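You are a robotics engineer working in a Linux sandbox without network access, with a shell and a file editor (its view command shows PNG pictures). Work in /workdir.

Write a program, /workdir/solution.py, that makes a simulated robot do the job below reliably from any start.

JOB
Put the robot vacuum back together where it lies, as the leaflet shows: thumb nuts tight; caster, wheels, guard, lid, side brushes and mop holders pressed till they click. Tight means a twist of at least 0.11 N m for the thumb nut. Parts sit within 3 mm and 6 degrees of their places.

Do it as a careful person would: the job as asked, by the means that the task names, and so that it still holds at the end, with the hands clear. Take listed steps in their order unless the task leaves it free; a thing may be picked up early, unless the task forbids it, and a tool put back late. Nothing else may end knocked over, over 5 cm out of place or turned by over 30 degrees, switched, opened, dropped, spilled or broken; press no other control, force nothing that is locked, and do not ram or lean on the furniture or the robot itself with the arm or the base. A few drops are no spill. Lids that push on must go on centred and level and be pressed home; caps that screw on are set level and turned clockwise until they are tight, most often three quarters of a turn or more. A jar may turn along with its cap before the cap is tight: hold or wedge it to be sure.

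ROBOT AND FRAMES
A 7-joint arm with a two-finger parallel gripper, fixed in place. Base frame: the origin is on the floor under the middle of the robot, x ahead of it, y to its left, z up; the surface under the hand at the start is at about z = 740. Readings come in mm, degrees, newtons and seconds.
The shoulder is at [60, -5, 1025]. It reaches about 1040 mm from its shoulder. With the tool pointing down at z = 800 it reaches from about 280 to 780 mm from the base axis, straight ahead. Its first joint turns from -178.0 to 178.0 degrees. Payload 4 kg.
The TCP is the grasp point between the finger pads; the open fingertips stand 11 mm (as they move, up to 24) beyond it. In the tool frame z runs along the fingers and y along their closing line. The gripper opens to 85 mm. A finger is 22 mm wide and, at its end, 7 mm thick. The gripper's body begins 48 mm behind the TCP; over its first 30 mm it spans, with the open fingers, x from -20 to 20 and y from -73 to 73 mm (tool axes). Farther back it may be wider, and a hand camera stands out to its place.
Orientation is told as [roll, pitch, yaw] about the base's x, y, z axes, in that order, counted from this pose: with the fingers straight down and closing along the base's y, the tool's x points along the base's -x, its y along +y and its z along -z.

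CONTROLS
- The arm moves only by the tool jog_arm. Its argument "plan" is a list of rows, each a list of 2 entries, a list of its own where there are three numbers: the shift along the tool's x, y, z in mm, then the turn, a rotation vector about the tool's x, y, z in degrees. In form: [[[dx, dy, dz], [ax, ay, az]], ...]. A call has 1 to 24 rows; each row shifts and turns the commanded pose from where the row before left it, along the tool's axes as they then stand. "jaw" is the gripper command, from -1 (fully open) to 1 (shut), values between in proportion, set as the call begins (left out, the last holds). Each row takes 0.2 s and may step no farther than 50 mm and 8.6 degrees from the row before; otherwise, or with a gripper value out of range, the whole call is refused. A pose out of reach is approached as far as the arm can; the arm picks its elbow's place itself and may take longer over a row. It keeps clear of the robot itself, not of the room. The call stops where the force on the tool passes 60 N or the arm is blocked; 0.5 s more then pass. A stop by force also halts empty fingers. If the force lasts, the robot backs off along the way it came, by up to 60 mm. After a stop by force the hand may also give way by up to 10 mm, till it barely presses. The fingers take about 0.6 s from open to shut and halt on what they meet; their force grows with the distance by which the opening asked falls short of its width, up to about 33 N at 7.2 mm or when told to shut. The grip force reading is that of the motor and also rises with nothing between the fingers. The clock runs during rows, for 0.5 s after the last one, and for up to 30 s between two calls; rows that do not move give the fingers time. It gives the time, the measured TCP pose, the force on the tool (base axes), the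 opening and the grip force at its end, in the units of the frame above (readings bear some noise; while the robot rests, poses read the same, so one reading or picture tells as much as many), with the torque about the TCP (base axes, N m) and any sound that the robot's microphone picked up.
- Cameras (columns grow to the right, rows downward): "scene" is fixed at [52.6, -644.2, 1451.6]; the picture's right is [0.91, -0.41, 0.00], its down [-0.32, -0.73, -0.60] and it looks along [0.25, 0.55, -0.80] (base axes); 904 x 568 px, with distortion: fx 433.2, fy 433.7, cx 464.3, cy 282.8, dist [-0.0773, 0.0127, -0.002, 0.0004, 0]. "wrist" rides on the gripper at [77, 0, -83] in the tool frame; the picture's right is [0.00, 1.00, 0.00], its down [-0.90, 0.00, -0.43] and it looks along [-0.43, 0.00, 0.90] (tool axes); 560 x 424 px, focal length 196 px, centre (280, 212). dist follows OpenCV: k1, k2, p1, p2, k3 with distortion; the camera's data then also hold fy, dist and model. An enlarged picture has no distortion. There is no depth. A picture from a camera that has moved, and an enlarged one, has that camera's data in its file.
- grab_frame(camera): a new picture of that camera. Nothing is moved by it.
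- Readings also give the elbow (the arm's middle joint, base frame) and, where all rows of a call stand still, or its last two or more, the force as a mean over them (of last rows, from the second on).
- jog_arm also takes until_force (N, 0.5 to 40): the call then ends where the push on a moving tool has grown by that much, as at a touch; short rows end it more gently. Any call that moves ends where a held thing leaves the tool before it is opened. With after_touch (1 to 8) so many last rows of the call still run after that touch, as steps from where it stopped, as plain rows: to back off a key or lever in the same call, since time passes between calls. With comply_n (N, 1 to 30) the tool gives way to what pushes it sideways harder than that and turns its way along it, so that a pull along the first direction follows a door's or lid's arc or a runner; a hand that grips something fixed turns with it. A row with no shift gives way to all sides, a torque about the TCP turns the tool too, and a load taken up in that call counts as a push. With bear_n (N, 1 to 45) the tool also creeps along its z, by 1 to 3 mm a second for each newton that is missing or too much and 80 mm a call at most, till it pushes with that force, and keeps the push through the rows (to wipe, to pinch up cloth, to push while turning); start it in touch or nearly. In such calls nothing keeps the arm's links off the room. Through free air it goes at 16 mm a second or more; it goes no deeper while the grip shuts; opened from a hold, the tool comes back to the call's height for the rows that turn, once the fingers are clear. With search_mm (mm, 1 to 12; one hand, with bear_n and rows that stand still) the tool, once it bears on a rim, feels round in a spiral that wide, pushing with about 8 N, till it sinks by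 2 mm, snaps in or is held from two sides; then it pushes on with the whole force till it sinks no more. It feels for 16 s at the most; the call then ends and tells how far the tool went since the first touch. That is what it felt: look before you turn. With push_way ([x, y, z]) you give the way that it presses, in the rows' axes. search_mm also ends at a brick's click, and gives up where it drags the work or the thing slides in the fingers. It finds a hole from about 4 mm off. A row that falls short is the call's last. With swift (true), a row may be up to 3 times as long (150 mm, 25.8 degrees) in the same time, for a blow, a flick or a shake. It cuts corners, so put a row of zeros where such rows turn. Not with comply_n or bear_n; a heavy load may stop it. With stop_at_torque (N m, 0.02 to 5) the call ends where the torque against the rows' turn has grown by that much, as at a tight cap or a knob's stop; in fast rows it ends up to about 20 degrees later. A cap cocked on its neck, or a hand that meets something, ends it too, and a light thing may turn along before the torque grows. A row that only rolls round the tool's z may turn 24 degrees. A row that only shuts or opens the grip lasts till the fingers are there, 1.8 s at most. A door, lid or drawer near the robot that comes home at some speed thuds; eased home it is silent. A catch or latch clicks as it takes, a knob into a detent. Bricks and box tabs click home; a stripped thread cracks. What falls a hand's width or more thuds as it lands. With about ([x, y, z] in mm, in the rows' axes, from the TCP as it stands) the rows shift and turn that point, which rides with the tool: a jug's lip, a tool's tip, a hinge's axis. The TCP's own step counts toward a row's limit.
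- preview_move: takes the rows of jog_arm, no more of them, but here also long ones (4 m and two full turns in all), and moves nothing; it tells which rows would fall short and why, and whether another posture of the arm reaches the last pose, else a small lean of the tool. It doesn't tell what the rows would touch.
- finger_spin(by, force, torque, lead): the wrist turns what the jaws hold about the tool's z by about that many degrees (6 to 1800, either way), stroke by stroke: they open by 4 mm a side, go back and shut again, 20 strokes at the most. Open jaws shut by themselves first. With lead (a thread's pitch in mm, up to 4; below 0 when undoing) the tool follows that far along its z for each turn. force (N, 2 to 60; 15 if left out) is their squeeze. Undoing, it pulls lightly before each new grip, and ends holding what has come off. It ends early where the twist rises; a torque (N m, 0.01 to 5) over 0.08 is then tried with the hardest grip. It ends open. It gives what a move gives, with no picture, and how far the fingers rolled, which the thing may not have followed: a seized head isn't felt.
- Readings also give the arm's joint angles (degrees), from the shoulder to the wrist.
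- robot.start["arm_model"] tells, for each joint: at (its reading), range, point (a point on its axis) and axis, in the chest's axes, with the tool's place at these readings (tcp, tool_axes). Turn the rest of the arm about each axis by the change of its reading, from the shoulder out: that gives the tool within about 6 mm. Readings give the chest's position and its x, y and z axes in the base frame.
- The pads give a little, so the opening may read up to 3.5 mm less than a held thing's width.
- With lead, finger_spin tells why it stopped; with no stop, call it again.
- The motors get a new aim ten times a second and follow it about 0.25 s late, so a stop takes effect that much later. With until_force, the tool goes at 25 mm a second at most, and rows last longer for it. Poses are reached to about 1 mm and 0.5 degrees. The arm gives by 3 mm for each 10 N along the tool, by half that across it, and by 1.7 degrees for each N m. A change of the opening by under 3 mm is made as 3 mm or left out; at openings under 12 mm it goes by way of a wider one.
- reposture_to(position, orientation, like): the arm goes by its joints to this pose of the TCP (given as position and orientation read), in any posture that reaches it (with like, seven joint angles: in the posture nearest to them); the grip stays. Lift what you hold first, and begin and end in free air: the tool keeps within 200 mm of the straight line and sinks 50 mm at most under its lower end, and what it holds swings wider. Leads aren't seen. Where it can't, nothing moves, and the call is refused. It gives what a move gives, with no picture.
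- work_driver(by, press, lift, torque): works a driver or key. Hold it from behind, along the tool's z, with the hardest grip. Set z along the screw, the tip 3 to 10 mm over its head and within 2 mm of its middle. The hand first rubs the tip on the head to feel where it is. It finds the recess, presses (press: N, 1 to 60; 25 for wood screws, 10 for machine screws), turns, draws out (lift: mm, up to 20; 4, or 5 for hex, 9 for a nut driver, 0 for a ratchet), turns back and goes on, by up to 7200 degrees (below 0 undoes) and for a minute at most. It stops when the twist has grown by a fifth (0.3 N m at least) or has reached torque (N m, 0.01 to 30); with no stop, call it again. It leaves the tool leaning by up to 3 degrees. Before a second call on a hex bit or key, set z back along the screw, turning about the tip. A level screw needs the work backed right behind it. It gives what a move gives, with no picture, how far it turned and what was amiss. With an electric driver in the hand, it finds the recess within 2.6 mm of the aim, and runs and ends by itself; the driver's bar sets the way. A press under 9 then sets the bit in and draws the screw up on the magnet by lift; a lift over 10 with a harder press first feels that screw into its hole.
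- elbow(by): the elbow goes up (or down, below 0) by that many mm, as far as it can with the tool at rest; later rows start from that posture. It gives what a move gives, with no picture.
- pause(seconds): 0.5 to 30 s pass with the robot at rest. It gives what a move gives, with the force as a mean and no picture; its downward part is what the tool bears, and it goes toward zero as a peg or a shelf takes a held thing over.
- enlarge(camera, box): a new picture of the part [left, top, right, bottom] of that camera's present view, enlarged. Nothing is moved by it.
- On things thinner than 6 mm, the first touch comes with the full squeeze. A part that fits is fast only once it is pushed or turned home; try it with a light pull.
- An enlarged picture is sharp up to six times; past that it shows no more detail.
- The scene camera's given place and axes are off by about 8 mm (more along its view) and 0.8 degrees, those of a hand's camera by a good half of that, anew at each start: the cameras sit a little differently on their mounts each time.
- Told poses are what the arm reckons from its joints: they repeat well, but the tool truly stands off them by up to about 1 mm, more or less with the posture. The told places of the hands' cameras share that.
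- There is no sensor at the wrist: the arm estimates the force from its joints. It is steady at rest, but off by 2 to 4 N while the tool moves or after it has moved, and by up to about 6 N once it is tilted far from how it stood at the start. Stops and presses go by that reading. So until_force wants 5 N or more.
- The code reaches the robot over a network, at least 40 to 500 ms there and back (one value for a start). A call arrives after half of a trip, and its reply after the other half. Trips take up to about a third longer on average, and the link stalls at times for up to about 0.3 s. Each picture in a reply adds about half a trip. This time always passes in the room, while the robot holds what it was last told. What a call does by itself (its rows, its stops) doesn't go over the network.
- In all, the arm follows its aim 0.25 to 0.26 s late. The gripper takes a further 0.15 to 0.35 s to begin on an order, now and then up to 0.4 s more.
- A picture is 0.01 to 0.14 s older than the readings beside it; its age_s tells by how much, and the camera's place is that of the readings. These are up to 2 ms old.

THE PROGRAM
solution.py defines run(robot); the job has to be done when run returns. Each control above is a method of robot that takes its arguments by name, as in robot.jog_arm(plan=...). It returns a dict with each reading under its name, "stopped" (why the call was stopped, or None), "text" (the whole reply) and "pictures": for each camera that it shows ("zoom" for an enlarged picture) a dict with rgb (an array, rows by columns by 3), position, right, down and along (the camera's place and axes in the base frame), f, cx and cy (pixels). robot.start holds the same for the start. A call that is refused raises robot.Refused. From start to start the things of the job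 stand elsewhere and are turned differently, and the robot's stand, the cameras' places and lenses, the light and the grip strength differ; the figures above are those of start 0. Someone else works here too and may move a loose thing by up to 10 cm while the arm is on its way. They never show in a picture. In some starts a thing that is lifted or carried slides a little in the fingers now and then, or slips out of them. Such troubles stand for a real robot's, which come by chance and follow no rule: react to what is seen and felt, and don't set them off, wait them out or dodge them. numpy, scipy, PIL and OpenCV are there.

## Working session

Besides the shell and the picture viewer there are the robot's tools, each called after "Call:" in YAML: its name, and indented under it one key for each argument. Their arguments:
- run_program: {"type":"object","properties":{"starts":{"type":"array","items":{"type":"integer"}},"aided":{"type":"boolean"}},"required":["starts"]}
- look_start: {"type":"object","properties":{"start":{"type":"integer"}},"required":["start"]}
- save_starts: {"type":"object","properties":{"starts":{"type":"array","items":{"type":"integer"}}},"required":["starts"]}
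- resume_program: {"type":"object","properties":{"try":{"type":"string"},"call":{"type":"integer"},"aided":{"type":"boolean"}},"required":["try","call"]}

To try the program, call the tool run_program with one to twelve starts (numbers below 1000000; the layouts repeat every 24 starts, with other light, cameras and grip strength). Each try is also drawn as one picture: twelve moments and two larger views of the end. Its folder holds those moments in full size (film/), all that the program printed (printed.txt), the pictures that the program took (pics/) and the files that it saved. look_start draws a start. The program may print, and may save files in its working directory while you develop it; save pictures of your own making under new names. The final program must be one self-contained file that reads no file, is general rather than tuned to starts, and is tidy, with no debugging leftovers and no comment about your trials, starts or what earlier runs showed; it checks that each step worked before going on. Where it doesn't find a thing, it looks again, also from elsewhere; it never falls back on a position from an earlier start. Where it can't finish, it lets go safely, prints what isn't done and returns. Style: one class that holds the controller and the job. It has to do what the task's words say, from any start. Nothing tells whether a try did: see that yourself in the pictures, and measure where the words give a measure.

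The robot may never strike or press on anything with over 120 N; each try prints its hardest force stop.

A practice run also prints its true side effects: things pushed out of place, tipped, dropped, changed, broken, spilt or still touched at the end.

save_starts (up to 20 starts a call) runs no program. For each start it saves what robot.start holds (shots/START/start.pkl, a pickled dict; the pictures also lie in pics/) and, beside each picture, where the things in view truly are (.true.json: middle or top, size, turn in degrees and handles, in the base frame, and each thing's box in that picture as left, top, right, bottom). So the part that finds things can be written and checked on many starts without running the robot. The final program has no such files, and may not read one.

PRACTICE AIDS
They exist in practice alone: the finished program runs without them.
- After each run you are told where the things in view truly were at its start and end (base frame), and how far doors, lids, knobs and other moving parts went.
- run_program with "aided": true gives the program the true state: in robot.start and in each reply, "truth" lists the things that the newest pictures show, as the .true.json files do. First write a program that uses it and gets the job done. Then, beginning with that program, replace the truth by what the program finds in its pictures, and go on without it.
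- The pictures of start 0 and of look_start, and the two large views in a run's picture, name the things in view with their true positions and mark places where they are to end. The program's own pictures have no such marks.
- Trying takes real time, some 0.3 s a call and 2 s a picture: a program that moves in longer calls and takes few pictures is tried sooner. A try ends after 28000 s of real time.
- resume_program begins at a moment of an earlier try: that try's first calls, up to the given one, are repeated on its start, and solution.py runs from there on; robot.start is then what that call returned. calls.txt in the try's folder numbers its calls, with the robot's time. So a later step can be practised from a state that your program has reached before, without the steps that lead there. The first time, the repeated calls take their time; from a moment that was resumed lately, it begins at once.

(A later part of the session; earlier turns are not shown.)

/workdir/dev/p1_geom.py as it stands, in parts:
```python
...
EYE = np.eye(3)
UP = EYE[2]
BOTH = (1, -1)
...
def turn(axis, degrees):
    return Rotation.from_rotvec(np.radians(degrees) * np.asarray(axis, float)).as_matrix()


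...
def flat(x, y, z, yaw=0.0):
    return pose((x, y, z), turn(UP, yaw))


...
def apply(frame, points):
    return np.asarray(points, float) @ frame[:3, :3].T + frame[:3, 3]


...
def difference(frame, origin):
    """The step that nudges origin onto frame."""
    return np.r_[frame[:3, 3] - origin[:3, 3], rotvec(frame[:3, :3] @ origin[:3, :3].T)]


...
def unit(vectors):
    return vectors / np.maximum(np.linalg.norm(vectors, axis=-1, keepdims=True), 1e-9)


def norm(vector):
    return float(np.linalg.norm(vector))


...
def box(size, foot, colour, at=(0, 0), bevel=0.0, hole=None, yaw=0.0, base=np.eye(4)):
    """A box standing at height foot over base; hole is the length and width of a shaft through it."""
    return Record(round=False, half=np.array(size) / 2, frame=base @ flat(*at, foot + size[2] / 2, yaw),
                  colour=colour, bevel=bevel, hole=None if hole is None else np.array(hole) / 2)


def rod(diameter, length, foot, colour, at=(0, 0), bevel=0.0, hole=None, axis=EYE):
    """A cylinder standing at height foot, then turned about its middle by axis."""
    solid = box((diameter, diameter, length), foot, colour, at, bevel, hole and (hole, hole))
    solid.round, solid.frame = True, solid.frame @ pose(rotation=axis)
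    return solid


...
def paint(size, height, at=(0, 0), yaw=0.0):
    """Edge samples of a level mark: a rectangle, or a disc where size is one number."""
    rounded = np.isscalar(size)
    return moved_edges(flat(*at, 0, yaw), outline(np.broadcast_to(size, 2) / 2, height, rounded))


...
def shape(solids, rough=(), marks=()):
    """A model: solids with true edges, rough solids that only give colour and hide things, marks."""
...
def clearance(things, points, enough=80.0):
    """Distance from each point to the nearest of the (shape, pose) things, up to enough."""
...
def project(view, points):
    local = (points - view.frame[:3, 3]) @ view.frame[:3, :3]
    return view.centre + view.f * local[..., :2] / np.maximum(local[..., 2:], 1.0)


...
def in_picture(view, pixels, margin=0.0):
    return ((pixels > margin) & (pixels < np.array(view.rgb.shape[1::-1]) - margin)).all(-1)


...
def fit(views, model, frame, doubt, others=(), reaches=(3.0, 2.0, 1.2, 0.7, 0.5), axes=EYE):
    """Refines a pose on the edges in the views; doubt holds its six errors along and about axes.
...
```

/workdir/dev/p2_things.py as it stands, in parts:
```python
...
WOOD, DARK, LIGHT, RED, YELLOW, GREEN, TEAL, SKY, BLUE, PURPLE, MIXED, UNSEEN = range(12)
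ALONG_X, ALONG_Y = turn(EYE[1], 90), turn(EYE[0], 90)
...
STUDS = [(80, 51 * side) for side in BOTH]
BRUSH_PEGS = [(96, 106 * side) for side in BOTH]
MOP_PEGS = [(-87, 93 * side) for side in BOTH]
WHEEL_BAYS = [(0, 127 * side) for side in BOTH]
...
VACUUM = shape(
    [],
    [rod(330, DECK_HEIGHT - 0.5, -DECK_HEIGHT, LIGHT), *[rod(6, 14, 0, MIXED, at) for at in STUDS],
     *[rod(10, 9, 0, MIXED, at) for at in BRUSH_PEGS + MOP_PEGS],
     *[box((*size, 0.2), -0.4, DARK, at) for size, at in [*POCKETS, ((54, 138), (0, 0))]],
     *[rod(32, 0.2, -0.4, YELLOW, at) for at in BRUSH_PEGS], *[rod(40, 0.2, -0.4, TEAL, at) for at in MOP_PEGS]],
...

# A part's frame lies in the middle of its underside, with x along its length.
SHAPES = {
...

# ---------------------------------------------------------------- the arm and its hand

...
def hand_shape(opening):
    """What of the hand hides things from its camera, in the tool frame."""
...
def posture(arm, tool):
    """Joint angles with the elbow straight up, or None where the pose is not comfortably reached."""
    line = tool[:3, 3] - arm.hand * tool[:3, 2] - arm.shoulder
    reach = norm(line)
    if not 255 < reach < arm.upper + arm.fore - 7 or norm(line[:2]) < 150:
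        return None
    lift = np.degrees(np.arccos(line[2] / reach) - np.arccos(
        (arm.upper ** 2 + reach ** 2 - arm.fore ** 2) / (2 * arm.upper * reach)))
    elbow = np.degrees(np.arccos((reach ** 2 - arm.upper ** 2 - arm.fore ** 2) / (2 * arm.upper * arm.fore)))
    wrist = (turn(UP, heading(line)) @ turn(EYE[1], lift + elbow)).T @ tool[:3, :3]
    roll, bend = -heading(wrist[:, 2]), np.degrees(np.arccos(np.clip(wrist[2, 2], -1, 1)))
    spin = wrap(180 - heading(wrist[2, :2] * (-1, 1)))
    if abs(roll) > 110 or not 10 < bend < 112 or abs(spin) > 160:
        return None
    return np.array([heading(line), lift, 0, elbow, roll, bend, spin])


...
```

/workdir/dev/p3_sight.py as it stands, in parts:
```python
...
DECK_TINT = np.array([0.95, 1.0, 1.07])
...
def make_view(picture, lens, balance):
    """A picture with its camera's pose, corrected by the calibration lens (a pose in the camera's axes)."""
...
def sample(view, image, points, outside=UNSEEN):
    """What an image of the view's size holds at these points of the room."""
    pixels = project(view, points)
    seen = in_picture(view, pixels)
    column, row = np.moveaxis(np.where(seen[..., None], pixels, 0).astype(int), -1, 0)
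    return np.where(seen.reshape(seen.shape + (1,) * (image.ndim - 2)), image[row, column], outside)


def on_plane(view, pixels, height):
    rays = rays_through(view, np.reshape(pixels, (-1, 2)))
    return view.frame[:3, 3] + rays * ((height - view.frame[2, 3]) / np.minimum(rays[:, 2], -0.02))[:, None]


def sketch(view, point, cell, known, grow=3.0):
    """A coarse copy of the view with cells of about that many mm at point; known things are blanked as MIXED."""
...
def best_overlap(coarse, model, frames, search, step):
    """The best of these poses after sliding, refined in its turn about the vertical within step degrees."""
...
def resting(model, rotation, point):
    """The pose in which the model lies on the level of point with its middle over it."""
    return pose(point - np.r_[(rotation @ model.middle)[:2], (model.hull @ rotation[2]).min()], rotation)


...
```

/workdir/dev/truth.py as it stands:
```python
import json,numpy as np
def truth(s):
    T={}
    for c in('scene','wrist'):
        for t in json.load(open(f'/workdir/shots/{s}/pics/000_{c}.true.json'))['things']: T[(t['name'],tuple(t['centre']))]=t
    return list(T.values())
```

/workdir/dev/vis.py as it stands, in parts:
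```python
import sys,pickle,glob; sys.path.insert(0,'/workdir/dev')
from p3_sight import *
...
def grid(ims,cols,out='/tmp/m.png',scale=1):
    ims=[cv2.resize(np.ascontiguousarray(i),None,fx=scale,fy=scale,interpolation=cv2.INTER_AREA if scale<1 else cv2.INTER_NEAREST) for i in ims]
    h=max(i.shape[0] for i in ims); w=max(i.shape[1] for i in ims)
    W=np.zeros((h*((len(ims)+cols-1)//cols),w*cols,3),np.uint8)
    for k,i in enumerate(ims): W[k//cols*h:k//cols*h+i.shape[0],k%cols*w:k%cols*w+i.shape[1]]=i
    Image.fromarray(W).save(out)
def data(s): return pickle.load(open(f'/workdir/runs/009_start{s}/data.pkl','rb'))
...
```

View /tmp/m.png

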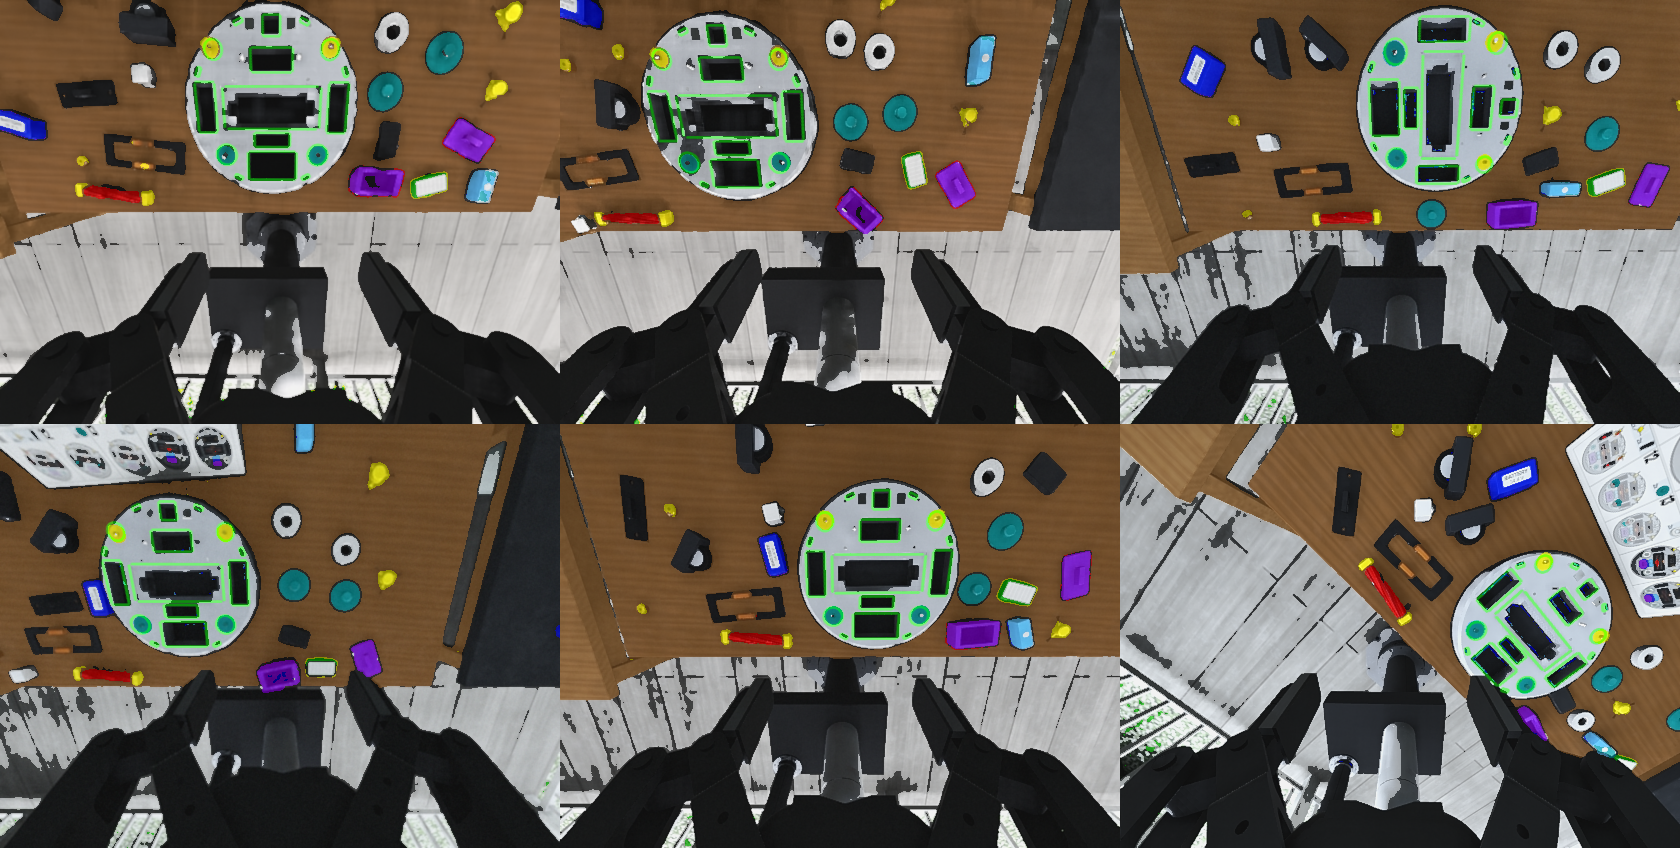

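```bash
cd /workdir; python3 - <<'E'
s=open('/workdir/dev/p2_things.py').read()
old=s[s.index("# A part's frame lies"):s.index("# ---------------------------------------------------------------- the arm and its hand")]
new='''
def grip(width, height, floor, yaw=90, at=(0, 0), seats=True):
    """Where the pads may hold a part: closing along yaw (None: any), with no fingertip under floor."""
    return Record(width=width, point=np.r_[at, height], floor=floor, yaw=yaw, seats=seats)


def kind(name, model, grips, seats, level, entry, period=180, yaw=90, rolls=(0,), click=False, press=None):
    """A sort of part. Its frame lies in the middle of its underside, with x along its length.

    Seated, that frame lies at one of the seats, at the height level over the deck and turned by yaw;
    entry is the height at which it first meets the vacuum. It looks the same after a turn by period
    (0: round), and may lie rolled about its x by any of rolls. press holds the opening of the fingertips
    and the height on the part at which they push it home; without it the part is pushed while held.
    """
    return Record(name=name, model=model, grips=grips, seats=seats, level=level, entry=entry, period=period,
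                  yaw=yaw, rolls=rolls, click=click, press=press,
                  colour=max(model.solids, key=lambda solid: solid.half.prod()).colour)


def arm_of_brush(size, foot, colour, radius, bevel=0.0):
    return [box(size, foot, colour, turn(UP, yaw)[:2, 0] * radius, bevel, yaw=yaw) for yaw in (0, 120, 240)]


KINDS = [
    kind("water cartridge",
         shape([box((70.1, 26.1, 32.1), 0, SKY, bevel=1.6)], [rod(14, 1, 32, MIXED)], [paint(13.8, 32.8)]),
         [grip(26, 24, 2), grip(70, 24, 2, 0)], [(-58, 0)], -32, 0, rolls=(0, 90, 180), press=(34, 32)),
    kind("ball caster",
         shape([box((30.1, 30.1, 30.1), 0, LIGHT, bevel=1.6)], [rod(23, 6, 30, MIXED), rod(16, 5, 36, MIXED)]),
         [grip(30, 22, 2), grip(30, 22, 2, 0)], [(132, 0)], -30, 0, 90, rolls=(0, 90), click=True, press=(0, 41)),
    kind("battery pack",
         shape([box((76.1, 38.1, 30.1), 0, BLUE, bevel=1.6)], [box((54.5, 20.7, 0.3), 30, LIGHT)],
               [paint((54.5, 20.7), 30.2)]),
         [grip(38, 23, 2), grip(76, 23, 2, 0, seats=False)], [(80, 0)], -30, 0, rolls=(0, 90, 180), press=(34, 30)),
    kind("battery cover",
         shape([box((126, 49.6, 3.5), 0, DARK), box((40, 12, 11.7), 3.5, DARK, bevel=1.6)], [],
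               [paint(7.6, 3.5, (51 * side, 0)) for side in BOTH]),
         [grip(12, 11.5, 5), grip(40, 11.5, 5, 0)], [(80, 0)], 0, 14),
    kind("thumb nut",
         shape([rod(22.2, 12, 0, YELLOW, hole=6.4)]),
         [grip(22, 8.5, 1.5, None)], STUDS, 3.5, 14, 0, rolls=(0, 90)),
    kind("brush roller",
         shape([box((12, 28, 22), 0, YELLOW, (76 * side, 0), 1.2) for side in BOTH],
               [rod(25, 138, 14 - 69, RED, axis=ALONG_X)]),
         [grip(25, 13, 2)], [(0, 0)], -26, -4),
    kind("roller guard",
         shape([box((185.9, 73.7, 4), 0, DARK, hole=(134.3, 38.6)),
                *[box((36.1, 9.1, 12), 4, MIXED, (0, 24.5 * side), 1.6) for side in BOTH]]),
         [grip(58, 12, 5.5), *[grip(36, 12, 5.5, 0, (0, 24.5 * side), False) for side in BOTH]],
         [(0, 0)], -4, 0, click=True),
    kind("dust cassette",
         shape([box((98, 56, 40.1), 0, PURPLE, bevel=0.8, hole=(75.3, 43.8))], [box((76, 44, 4), 0, MIXED)]),
         [grip(56, 32, 2), *[grip(11.4, 30, 8, 0, (43.3 * side, 0), False) for side in BOTH]],
         [(-109, 0)], -40, 0, press=(78, 40)),
    kind("foam filter",
         shape([box((74.2, 42.2, 12.1), 0, DARK, bevel=1.8)]),
         [grip(42, 11, 1.5), grip(74, 9, 1.5, 0, seats=False)], [(-109, 0)], -36, 0, press=(30, 12)),
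    kind("pleated filter",
         shape([box((74.1, 42.1, 14.2), 0, GREEN, bevel=1.8)], [box((66, 34, 0.4), 14, LIGHT)],
               [paint((66.1, 34.1), 14.3)]),
         [grip(42, 12.5, 1.5), grip(74, 9, 1.5, 0, seats=False)], [(-109, 0)], -24, 0, rolls=(0, 180), press=(30, 14)),
    kind("cassette lid",
         shape([box((97.8, 55.9, 3), 4, PURPLE), box((39.7, 12.1, 11.8), 7, PURPLE, bevel=1.6)],
               [box((74, 42, 4), 0, PURPLE)]),
         [grip(12, 15, 8.5), grip(40, 15, 8.5, 0)], [(-109, 0)], -4, 0, click=True),
    kind("side brush",
         shape([rod(27, 16, 0, YELLOW, bevel=1.5), *arm_of_brush((10, 6, 4), 1, YELLOW, 18, 1)],
               arm_of_brush((16, 4, 2), 1, DARK, 31)),
         [grip(27, 12.5, 6.5, None)], BRUSH_PEGS, 0, 9, 120, click=True),
    kind("drive wheel",
         shape([box((88.1, 36, 30.1), 0, DARK, bevel=1.6), rod(58.6, 18, 33 - 9, DARK, axis=ALONG_Y),
                rod(37.3, 20.4, 33 - 10.2, LIGHT, axis=ALONG_Y)]),
         [grip(20.4, 42, 31), grip(58.6, 33, 31, 0, seats=False)], WHEEL_BAYS, -30, 0, yaw=0, rolls=(0, 90), click=True),
    kind("mop holder",
         shape([rod(72.4, 3.3, 0, TEAL), rod(24, 12.2, 3.3, TEAL, bevel=1.2)]),
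         [grip(24, 11.5, 5, None)], MOP_PEGS, 0, 9, 0, click=True),
    kind("mop pad",
         shape([rod(58.4, 13.5, 0, LIGHT, bevel=0.8, hole=25.4)]),
         [grip(58, 9, 1.5, None)], MOP_PEGS, 3.3, 15.5, 0),
]


'''
s=s.replace(old,new)
s=s.replace("if not 255 < reach","if not 240 < reach")
open('/workdir/dev/p2_things.py','w').write(s)
E
cat >> dev/p3_sight.py <<'E'


def ways_to_lie(sort):
    """The rotations in which a kind of part may rest, and the step between their turns."""
    for roll in sort.rolls:
        period = 360 if roll % 180 else sort.period
        step = 0 if period == 0 else 10 if sort.model.radius > 60 else 15
        yield [turn(UP, yaw) @ turn(EYE[0], roll) for yaw in range(0, period or 1, step or 1)], step


def fit_lying(view, sort, frame, others):
    """The exact pose of a part that rests on a level surface, and how well the edges bear it out."""
    spin = 5.0 if sort.period or frame[2, 2] < 0.5 else 0.01
    return fit([view], sort.model, frame, (4, 4, 0.2, 0.05, 0.05, spin), others, (4.0, 2.5, 1.5, 0.8, 0.5))


def patches(coarse, colour):
    """The middles of the patches of one colour in a sketch that are big enough for a part."""
    mask = cv2.morphologyEx(np.uint8(coarse.classes == colour), cv2.MORPH_OPEN, np.ones((2, 2), np.uint8))
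    _, _, stats, middles = cv2.connectedComponentsWithStats(mask)
    areas = stats[1:, cv2.CC_STAT_AREA] * coarse.cell ** 2
    return middles[1:][(areas > 110) & (areas < 25000)]


def recognise(coarse, sorts, point):
    """Which of these kinds of part lies at point, as (explained area, share, kind, pose)."""
    results = []
    for sort in sorts:
        for rotations, step in ways_to_lie(sort):
            frames = [resting(sort.model, rotation, point) for rotation in rotations]
            frame, area, share = best_overlap(coarse, sort.model, frames, 0.5 * sort.model.radius + 8, step)
            results.append((area * max(share, 0), share, sort, frame))
    return max(results, key=lambda result: result[0])


def table_outline(views, centre):
    """The corners of the wooden top on which centre lies."""
    cell, steps = 5.0, np.arange(-200, 200)
    ground = centre + cell * np.stack([*np.meshgrid(steps, steps), np.zeros((400, 400))], -1)
    wood = np.uint8(np.any([sample(view, view.classes, ground) == WOOD for view in views], 0))
    cv2.circle(wood, (200, 200), int(175 / cell), 1, -1)
    labels = cv2.connectedComponents(cv2.morphologyEx(wood, cv2.MORPH_OPEN, np.ones((5, 5), np.uint8)))[1]
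    hull = cv2.convexHull(cv2.findNonZero(np.uint8(labels == labels[200, 200])))
    return np.float32(centre[:2] + cell * (hull[:, 0] - 200))


def inside(corners, points):
    """How far inside a convex outline the points lie, in plan."""
    sides = unit(np.roll(corners, -1, 0) - corners)
    offsets = np.asarray(points)[..., None, :2] - corners
    return (sides[:, 0] * offsets[..., 1] - sides[:, 1] * offsets[..., 0]).min(-1)
E
cat > /tmp/b.py <<'E'
import sys,time; sys.path.insert(0,'/workdir/dev')
from vis import *
from truth import truth
np.set_printoptions(suppress=True,precision=1,linewidth=150)
cal=pickle.load(open('/tmp/cal.pkl','rb')); ims=[]
for s in (1,4,6,7,17,21):
    D=data(s); t0=time.time(); lens,F=cal[s]; z=F[2,3]-66
    v=make_view(D['cal'][0][0],lens,np.ones(3)); c=np.median(sample(v,v.smooth,apply(F,[(x,y,0) for x in(-55,55) for y in (-75,75,-100,100)])),0); bal=c.mean()/c*DECK_TINT
    vs=[]
    for p,T in D['tiles']:
        w=make_view(p,lens,bal); w.hand=[(hand_shape(85),T)]; vs.append(w)
    out=table_outline(vs,np.r_[F[:2,3],z]); found=[]
    for w in vs:
        P=on_plane(w,(280,212),z)[0]
        known=lambda:[(VACUUM,F)]+[(k.model,f) for k,f,*_ in found]
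        def sk():
            c=sketch(w,P,2,known()); c.classes.flat[inside(out,on_plane(c,c.pixels,z))<3]=MIXED; return c
        c=sk()
        for colour in (SKY,BLUE,GREEN,RED,PURPLE,TEAL,YELLOW,DARK,LIGHT):
            for m in patches(c,colour):
                pt=on_plane(c,m+.5,z+10)[0]-(0,0,10)
                if any(clearance([(k.model,f)],pt[None]+(0,0,10))[0]<8 for k,f,*_ in found): continue
                a,sh,k,f=recognise(c,[k for k in KINDS if k.colour==colour],pt)
                if sh<.45: continue
                if not in_picture(w,project(w,apply(f,k.model.hull)),3).all(): continue
                f2,sup=fit_lying(w,k,f,known())
                found.append((k,f2,sh,sup,difference(f2,f))); c=sk()
    T=truth(s); print(s,len(found),time.time()-t0)
    print('  ',[(k.name.split()[-1]+('' if f[2,2]>.9 else '/%d'%round(f[2,2])),round(sh,2),round(sup,2),round(min([norm(np.array(t['centre'][:2])-apply(f,k.model.middle)[:2]) for t in T if t['name']==k.name]+[99]))) for k,f,sh,sup,d in found])
    im=np.zeros((900,500,3),np.uint8); g=np.stack([*np.meshgrid(np.arange(500)*2.+50,900-np.arange(900)*2.),np.full((900,500),z)],-1); best=np.full((900,500),9.)
    for w in vs:
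        r=sample(w,w.rgb,g,0); d=np.linalg.norm((project(w,g)-(280,212))/(280,212),axis=-1); ok=r.any(-1)&(d<best); im[ok]=r[ok]; best[ok]=d[ok]
    im=np.clip(im*1.5,0,255).astype(np.uint8); px=lambda p:np.int32(np.c_[(p[:,0]-50)/2,(900-p[:,1])/2])
    cv2.polylines(im,[px(out)],True,(0,255,0))
    for k,f,*_ in found:
        h=px(apply(f,k.model.hull)); cv2.polylines(im,[cv2.convexHull(h)],True,(255,0,255)); cv2.putText(im,k.name.split()[-1],tuple(h.max(0).tolist()),0,.5,(255,255,0))
    ims.append(im)
grid(ims,6,scale=.66)
E
python3 /tmp/b.py
```

```text
1 29 24.191091775894165
   [('holder', np.float64(0.97), 0.87, 99), ('brush', np.float64(0.75), 0.75, 99), ('brush', np.float64(0.79), 0.6, 99), ('pad', np.float64(0.85), 0.67, 0), ('cartridge', np.float64(0.84), 0.84, 0), ('lid', np.float64(0.98), 0.91, 99), ('holder', np.float64(0.98), 0.69, 99), ('caster/0', np.float64(0.64), 0.38, 99), ('caster/0', np.float64(0.61), 0.48, 99), ('caster/0', np.float64(0.6), 0.39, 99), ('caster/0', np.float64(0.59), 0.58, 99), ('cassette', np.float64(0.97), 0.91, 1), ('filter', np.float64(0.97), 0.68, 1), ('pad', np.float64(0.86), 0.86, 0), ('filter', np.float64(0.75), 0.26, 99), ('pad', np.float64(0.67), 0.29, 99), ('filter', np.float64(0.47), 0.37, 99), ('nut/0', np.float64(0.53), 0.43, 99), ('nut/0', np.float64(0.88), 0.49, 1), ('guard', np.float64(0.59), 0.65, 0), ('caster/0', np.float64(1.0), 0.7, 1), ('nut/0', np.float64(0.97), 0.41, 2), ('pad', np.float64(0.59), 0.2, 99), ('pad', np.float64(0.61), 0.25, 99), ('wheel/0', np.float64(0.8), 0.88, 0), ('pack', np.float64(0.92), 0.97, 1), ('nut/0', np.float64(0.49), 0.59, 75), ('cover', np.float64(0.99), 0.75, 1), ('roller', np.float64(0.52), 0.91, 2)]
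4 27 27.244396209716797
   [('cartridge', np.float64(0.89), 0.76, 1), ('brush', np.float64(0.74), 0.52, 99), ('cover', np.float64(0.84), 0.12, 99), ('pad', np.float64(0.7), 0.75, 1), ('filter', np.float64(0.89), 0.7, 1), ('lid', np.float64(0.99), 0.87, 99), ('holder', np.float64(0.99), 0.74, 99), ('holder', np.float64(0.99), 0.73, 99), ('brush', np.float64(0.75), 0.55, 99), ('filter', np.float64(0.85), 0.6, 1), ('caster/0', np.float64(0.56), 0.19, 99), ('caster/0', np.float64(0.62), 0.22, 99), ('cassette', np.float64(0.97), 0.95, 1), ('pad', np.float64(0.76), 0.61, 1), ('nut/0', np.float64(0.65), 0.48, 99), ('roller', np.float64(0.64), 0.99, 1), ('filter', np.float64(0.48), 0.46, 99), ('nut', np.float64(0.92), 0.55, 2), ('wheel/0', np.float64(0.83), 0.73, 1), ('pack', np.float64(0.9), 0.94, 1), ('nut/0', np.float64(0.91), 0.47, 2), ('pad', np.float64(0.58), 0.31, 99), ('cover', np.float64(0.98), 0.75, 1), ('filter', np.float64(0.56), 0.66, 99), ('caster/0', np.float64(0.57), 0.1, 99), ('wheel/0', np.float64(0.68), 0.87, 1), ('caster/0', np.float64(1.0), 0.94, 1)]
6 25 24.017719745635986
   [('brush', np.float64(0.74), 0.55, 99), ('caster/0', np.float64(0.77), 0.4, 99), ('filter', np.float64(0.91), 0.74, 1), ('lid', np.float64(1.0), 0.85, 99), ('holder', np.float64(0.99), 0.84, 99), ('brush', np.float64(0.64), 0.63, 99), ('pad', np.float64(0.93), 0.84, 2), ('cartridge', np.float64(0.7), 0.92, 1), ('filter', np.float64(0.97), 0.92, 1), ('lid', np.float64(0.9), 0.38, 99), ('holder', np.float64(0.73), 0.68, 99), ('pad', np.float64(0.91), 0.79, 2), ('nut/0', np.float64(0.55), 0.56, 99), ('roller', np.float64(0.64), 0.96, 1), ('nut/0', np.float64(0.82), 0.49, 1), ('nut/0', np.float64(0.92), 0.39, 0), ('guard', np.float64(0.81), 0.6, 1), ('caster/0', np.float64(0.92), 0.94, 1),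 ('wheel/0', np.float64(0.91), 0.78, 1), ('wheel/0', np.float64(0.94), 0.81, 1), ('pad', np.float64(0.55), 0.26, 99), ('pack', np.float64(0.92), 0.89, 1), ('cover', np.float64(0.79), 0.41, 99), ('caster/0', np.float64(0.45), 0.44, 99), ('cover', np.float64(0.97), 0.7, 1)]
7 36 32.20844841003418
   [('cartridge', np.float64(0.98), 0.72, 2), ('brush', np.float64(0.75), 0.82, 99), ('cover', np.float64(0.85), 0.32, 99), ('holder', np.float64(0.98), 0.82, 99), ('holder', np.float64(0.71), 0.75, 99), ('brush', np.float64(0.71), 0.6, 99), ('cover', np.float64(0.83), 0.33, 99), ('pad', np.float64(0.83), 0.63, 1), ('filter', np.float64(0.89), 0.38, 1), ('lid', np.float64(0.99), 0.89, 99), ('filter', np.float64(0.98), 0.78, 1), ('caster/0', np.float64(0.6), 0.43, 99), ('lid', np.float64(0.79), 0.35, 99), ('caster/0', np.float64(0.56), 0.29, 99), ('pad', np.float64(0.88), 0.7, 1), ('cover', np.float64(0.79), 0.42, 99), ('pad', np.float64(0.58), 0.27, 99), ('pad', np.float64(0.45), 0.17, 99), ('nut/0', np.float64(0.6), 0.41, 99), ('caster/0', np.float64(0.58), 0.1, 99), ('caster/0', np.float64(0.53), 0.56, 99), ('pack', np.float64(0.95), 0.67, 2), ('roller', np.float64(0.63), 0.75, 0), ('filter', np.float64(0.92), 0.59, 99), ('caster/0', np.float64(0.66), 0.14, 99), ('caster/0', np.float64(0.61), 0.23, 99), ('wheel/0', np.float64(0.92), 0.71, 0), ('filter', np.float64(0.62), 0.52, 99), ('wheel/0', np.float64(0.92), 0.71, 2), ('filter', np.float64(0.64), 0.44, 99), ('pad', np.float64(0.54), 0.23, 99), ('nut', np.float64(0.96), 0.8, 0), ('nut/0', np.float64(0.81), 0.54, 2), ('caster/0', np.float64(0.77), 0.24, 99), ('caster/0', np.float64(0.96), 0.81, 1), ('caster/0', np.float64(0.64), 0.14, 85)]
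17 28 26.361884355545044
   [('brush', np.float64(0.64), 0.6, 99), ('cover', np.float64(0.76), 0.39, 99), ('filter', np.float64(1.0), 0.81, 4), ('caster/0', np.float64(0.66), 0.26, 99), ('pad', np.float64(0.82), 0.84, 4), ('lid', np.float64(1.0), 0.95, 99), ('holder', np.float64(0.97), 0.78, 99), ('brush', np.float64(0.76), 0.56, 99), ('caster/0', np.float64(0.64), 0.62, 99), ('cartridge', np.float64(0.92), 0.96, 4), ('holder', np.float64(0.98), 0.68, 99), ('caster/0', np.float64(0.59), 0.45, 99), ('lid', np.float64(0.9), 0.46, 99), ('pad', np.float64(0.87), 0.82, 3), ('nut/0', np.float64(0.58), 0.5, 99), ('roller', np.float64(0.66), 0.98, 2), ('pack', np.float64(0.92), 1.0, 2), ('nut/0', np.float64(0.86), 0.42, 3), ('wheel/0', np.float64(0.9), 0.76, 2), ('guard', np.float64(0.85), 0.55, 1), ('caster/0', np.float64(0.95), 0.79, 2), ('wheel/0', np.float64(0.61), 0.31, 99), ('wheel/0', np.float64(0.72), 0.71, 3), ('pad', np.float64(0.48), 0.22, 99), ('caster/0', np.float64(0.54), 0.16, 99), ('cover', np.float64(0.69), 0.32, 99), ('cover', np.float64(0.96), 0.8, 2), ('nut', np.float64(0.89), 0.63, 3)]
21 31 35.54451823234558
   [('brush', np.float64(0.77), 0.52, 99), ('holder', np.float64(1.0), 0.75, 99), ('caster/0', np.float64(0.54), 0.11, 99), ('pad', np.float64(0.87), 0.76, 1), ('holder', np.float64(0.99), 0.88, 99), ('brush', np.float64(0.77), 0.52, 99), ('filter', np.float64(0.99), 0.64, 3), ('pad', np.float64(0.78), 0.89, 2), ('pad', np.float64(0.56), 0.22, 99), ('pack', np.float64(0.96), 0.93, 1), ('nut', np.float64(0.92), 0.66, 1), ('pad', np.float64(0.64), 0.21, 99), ('pad', np.float64(0.62), 0.35, 99), ('wheel/0', np.float64(0.94), 0.77, 0), ('lid', np.float64(0.88), 0.33, 99), ('nut/0', np.float64(0.61), 0.37, 99), ('caster/0', np.float64(0.58), 0.47, 99), ('roller',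 np.float64(0.64), 0.85, 1), ('cover', np.float64(0.94), 0.87, 1), ('guard', np.float64(0.85), 0.77, 1), ('caster/0', np.float64(0.95), 0.99, 1), ('caster/0', np.float64(0.49), 0.14, 99), ('nut', np.float64(1.0), 0.63, 1), ('wheel/0', np.float64(0.97), 0.76, 1), ('cover', np.float64(0.85), 0.06, 99), ('cover', np.float64(0.48), 0.33, 99), ('pad', np.float64(0.67), 0.16, 99), ('caster/0', np.float64(0.76), 0.35, 99), ('caster/0', np.float64(0.51), 0.14, 99), ('pad', np.float64(0.53), 0.11, 99), ('caster/0', np.float64(0.69), 0.41, 99)]
```

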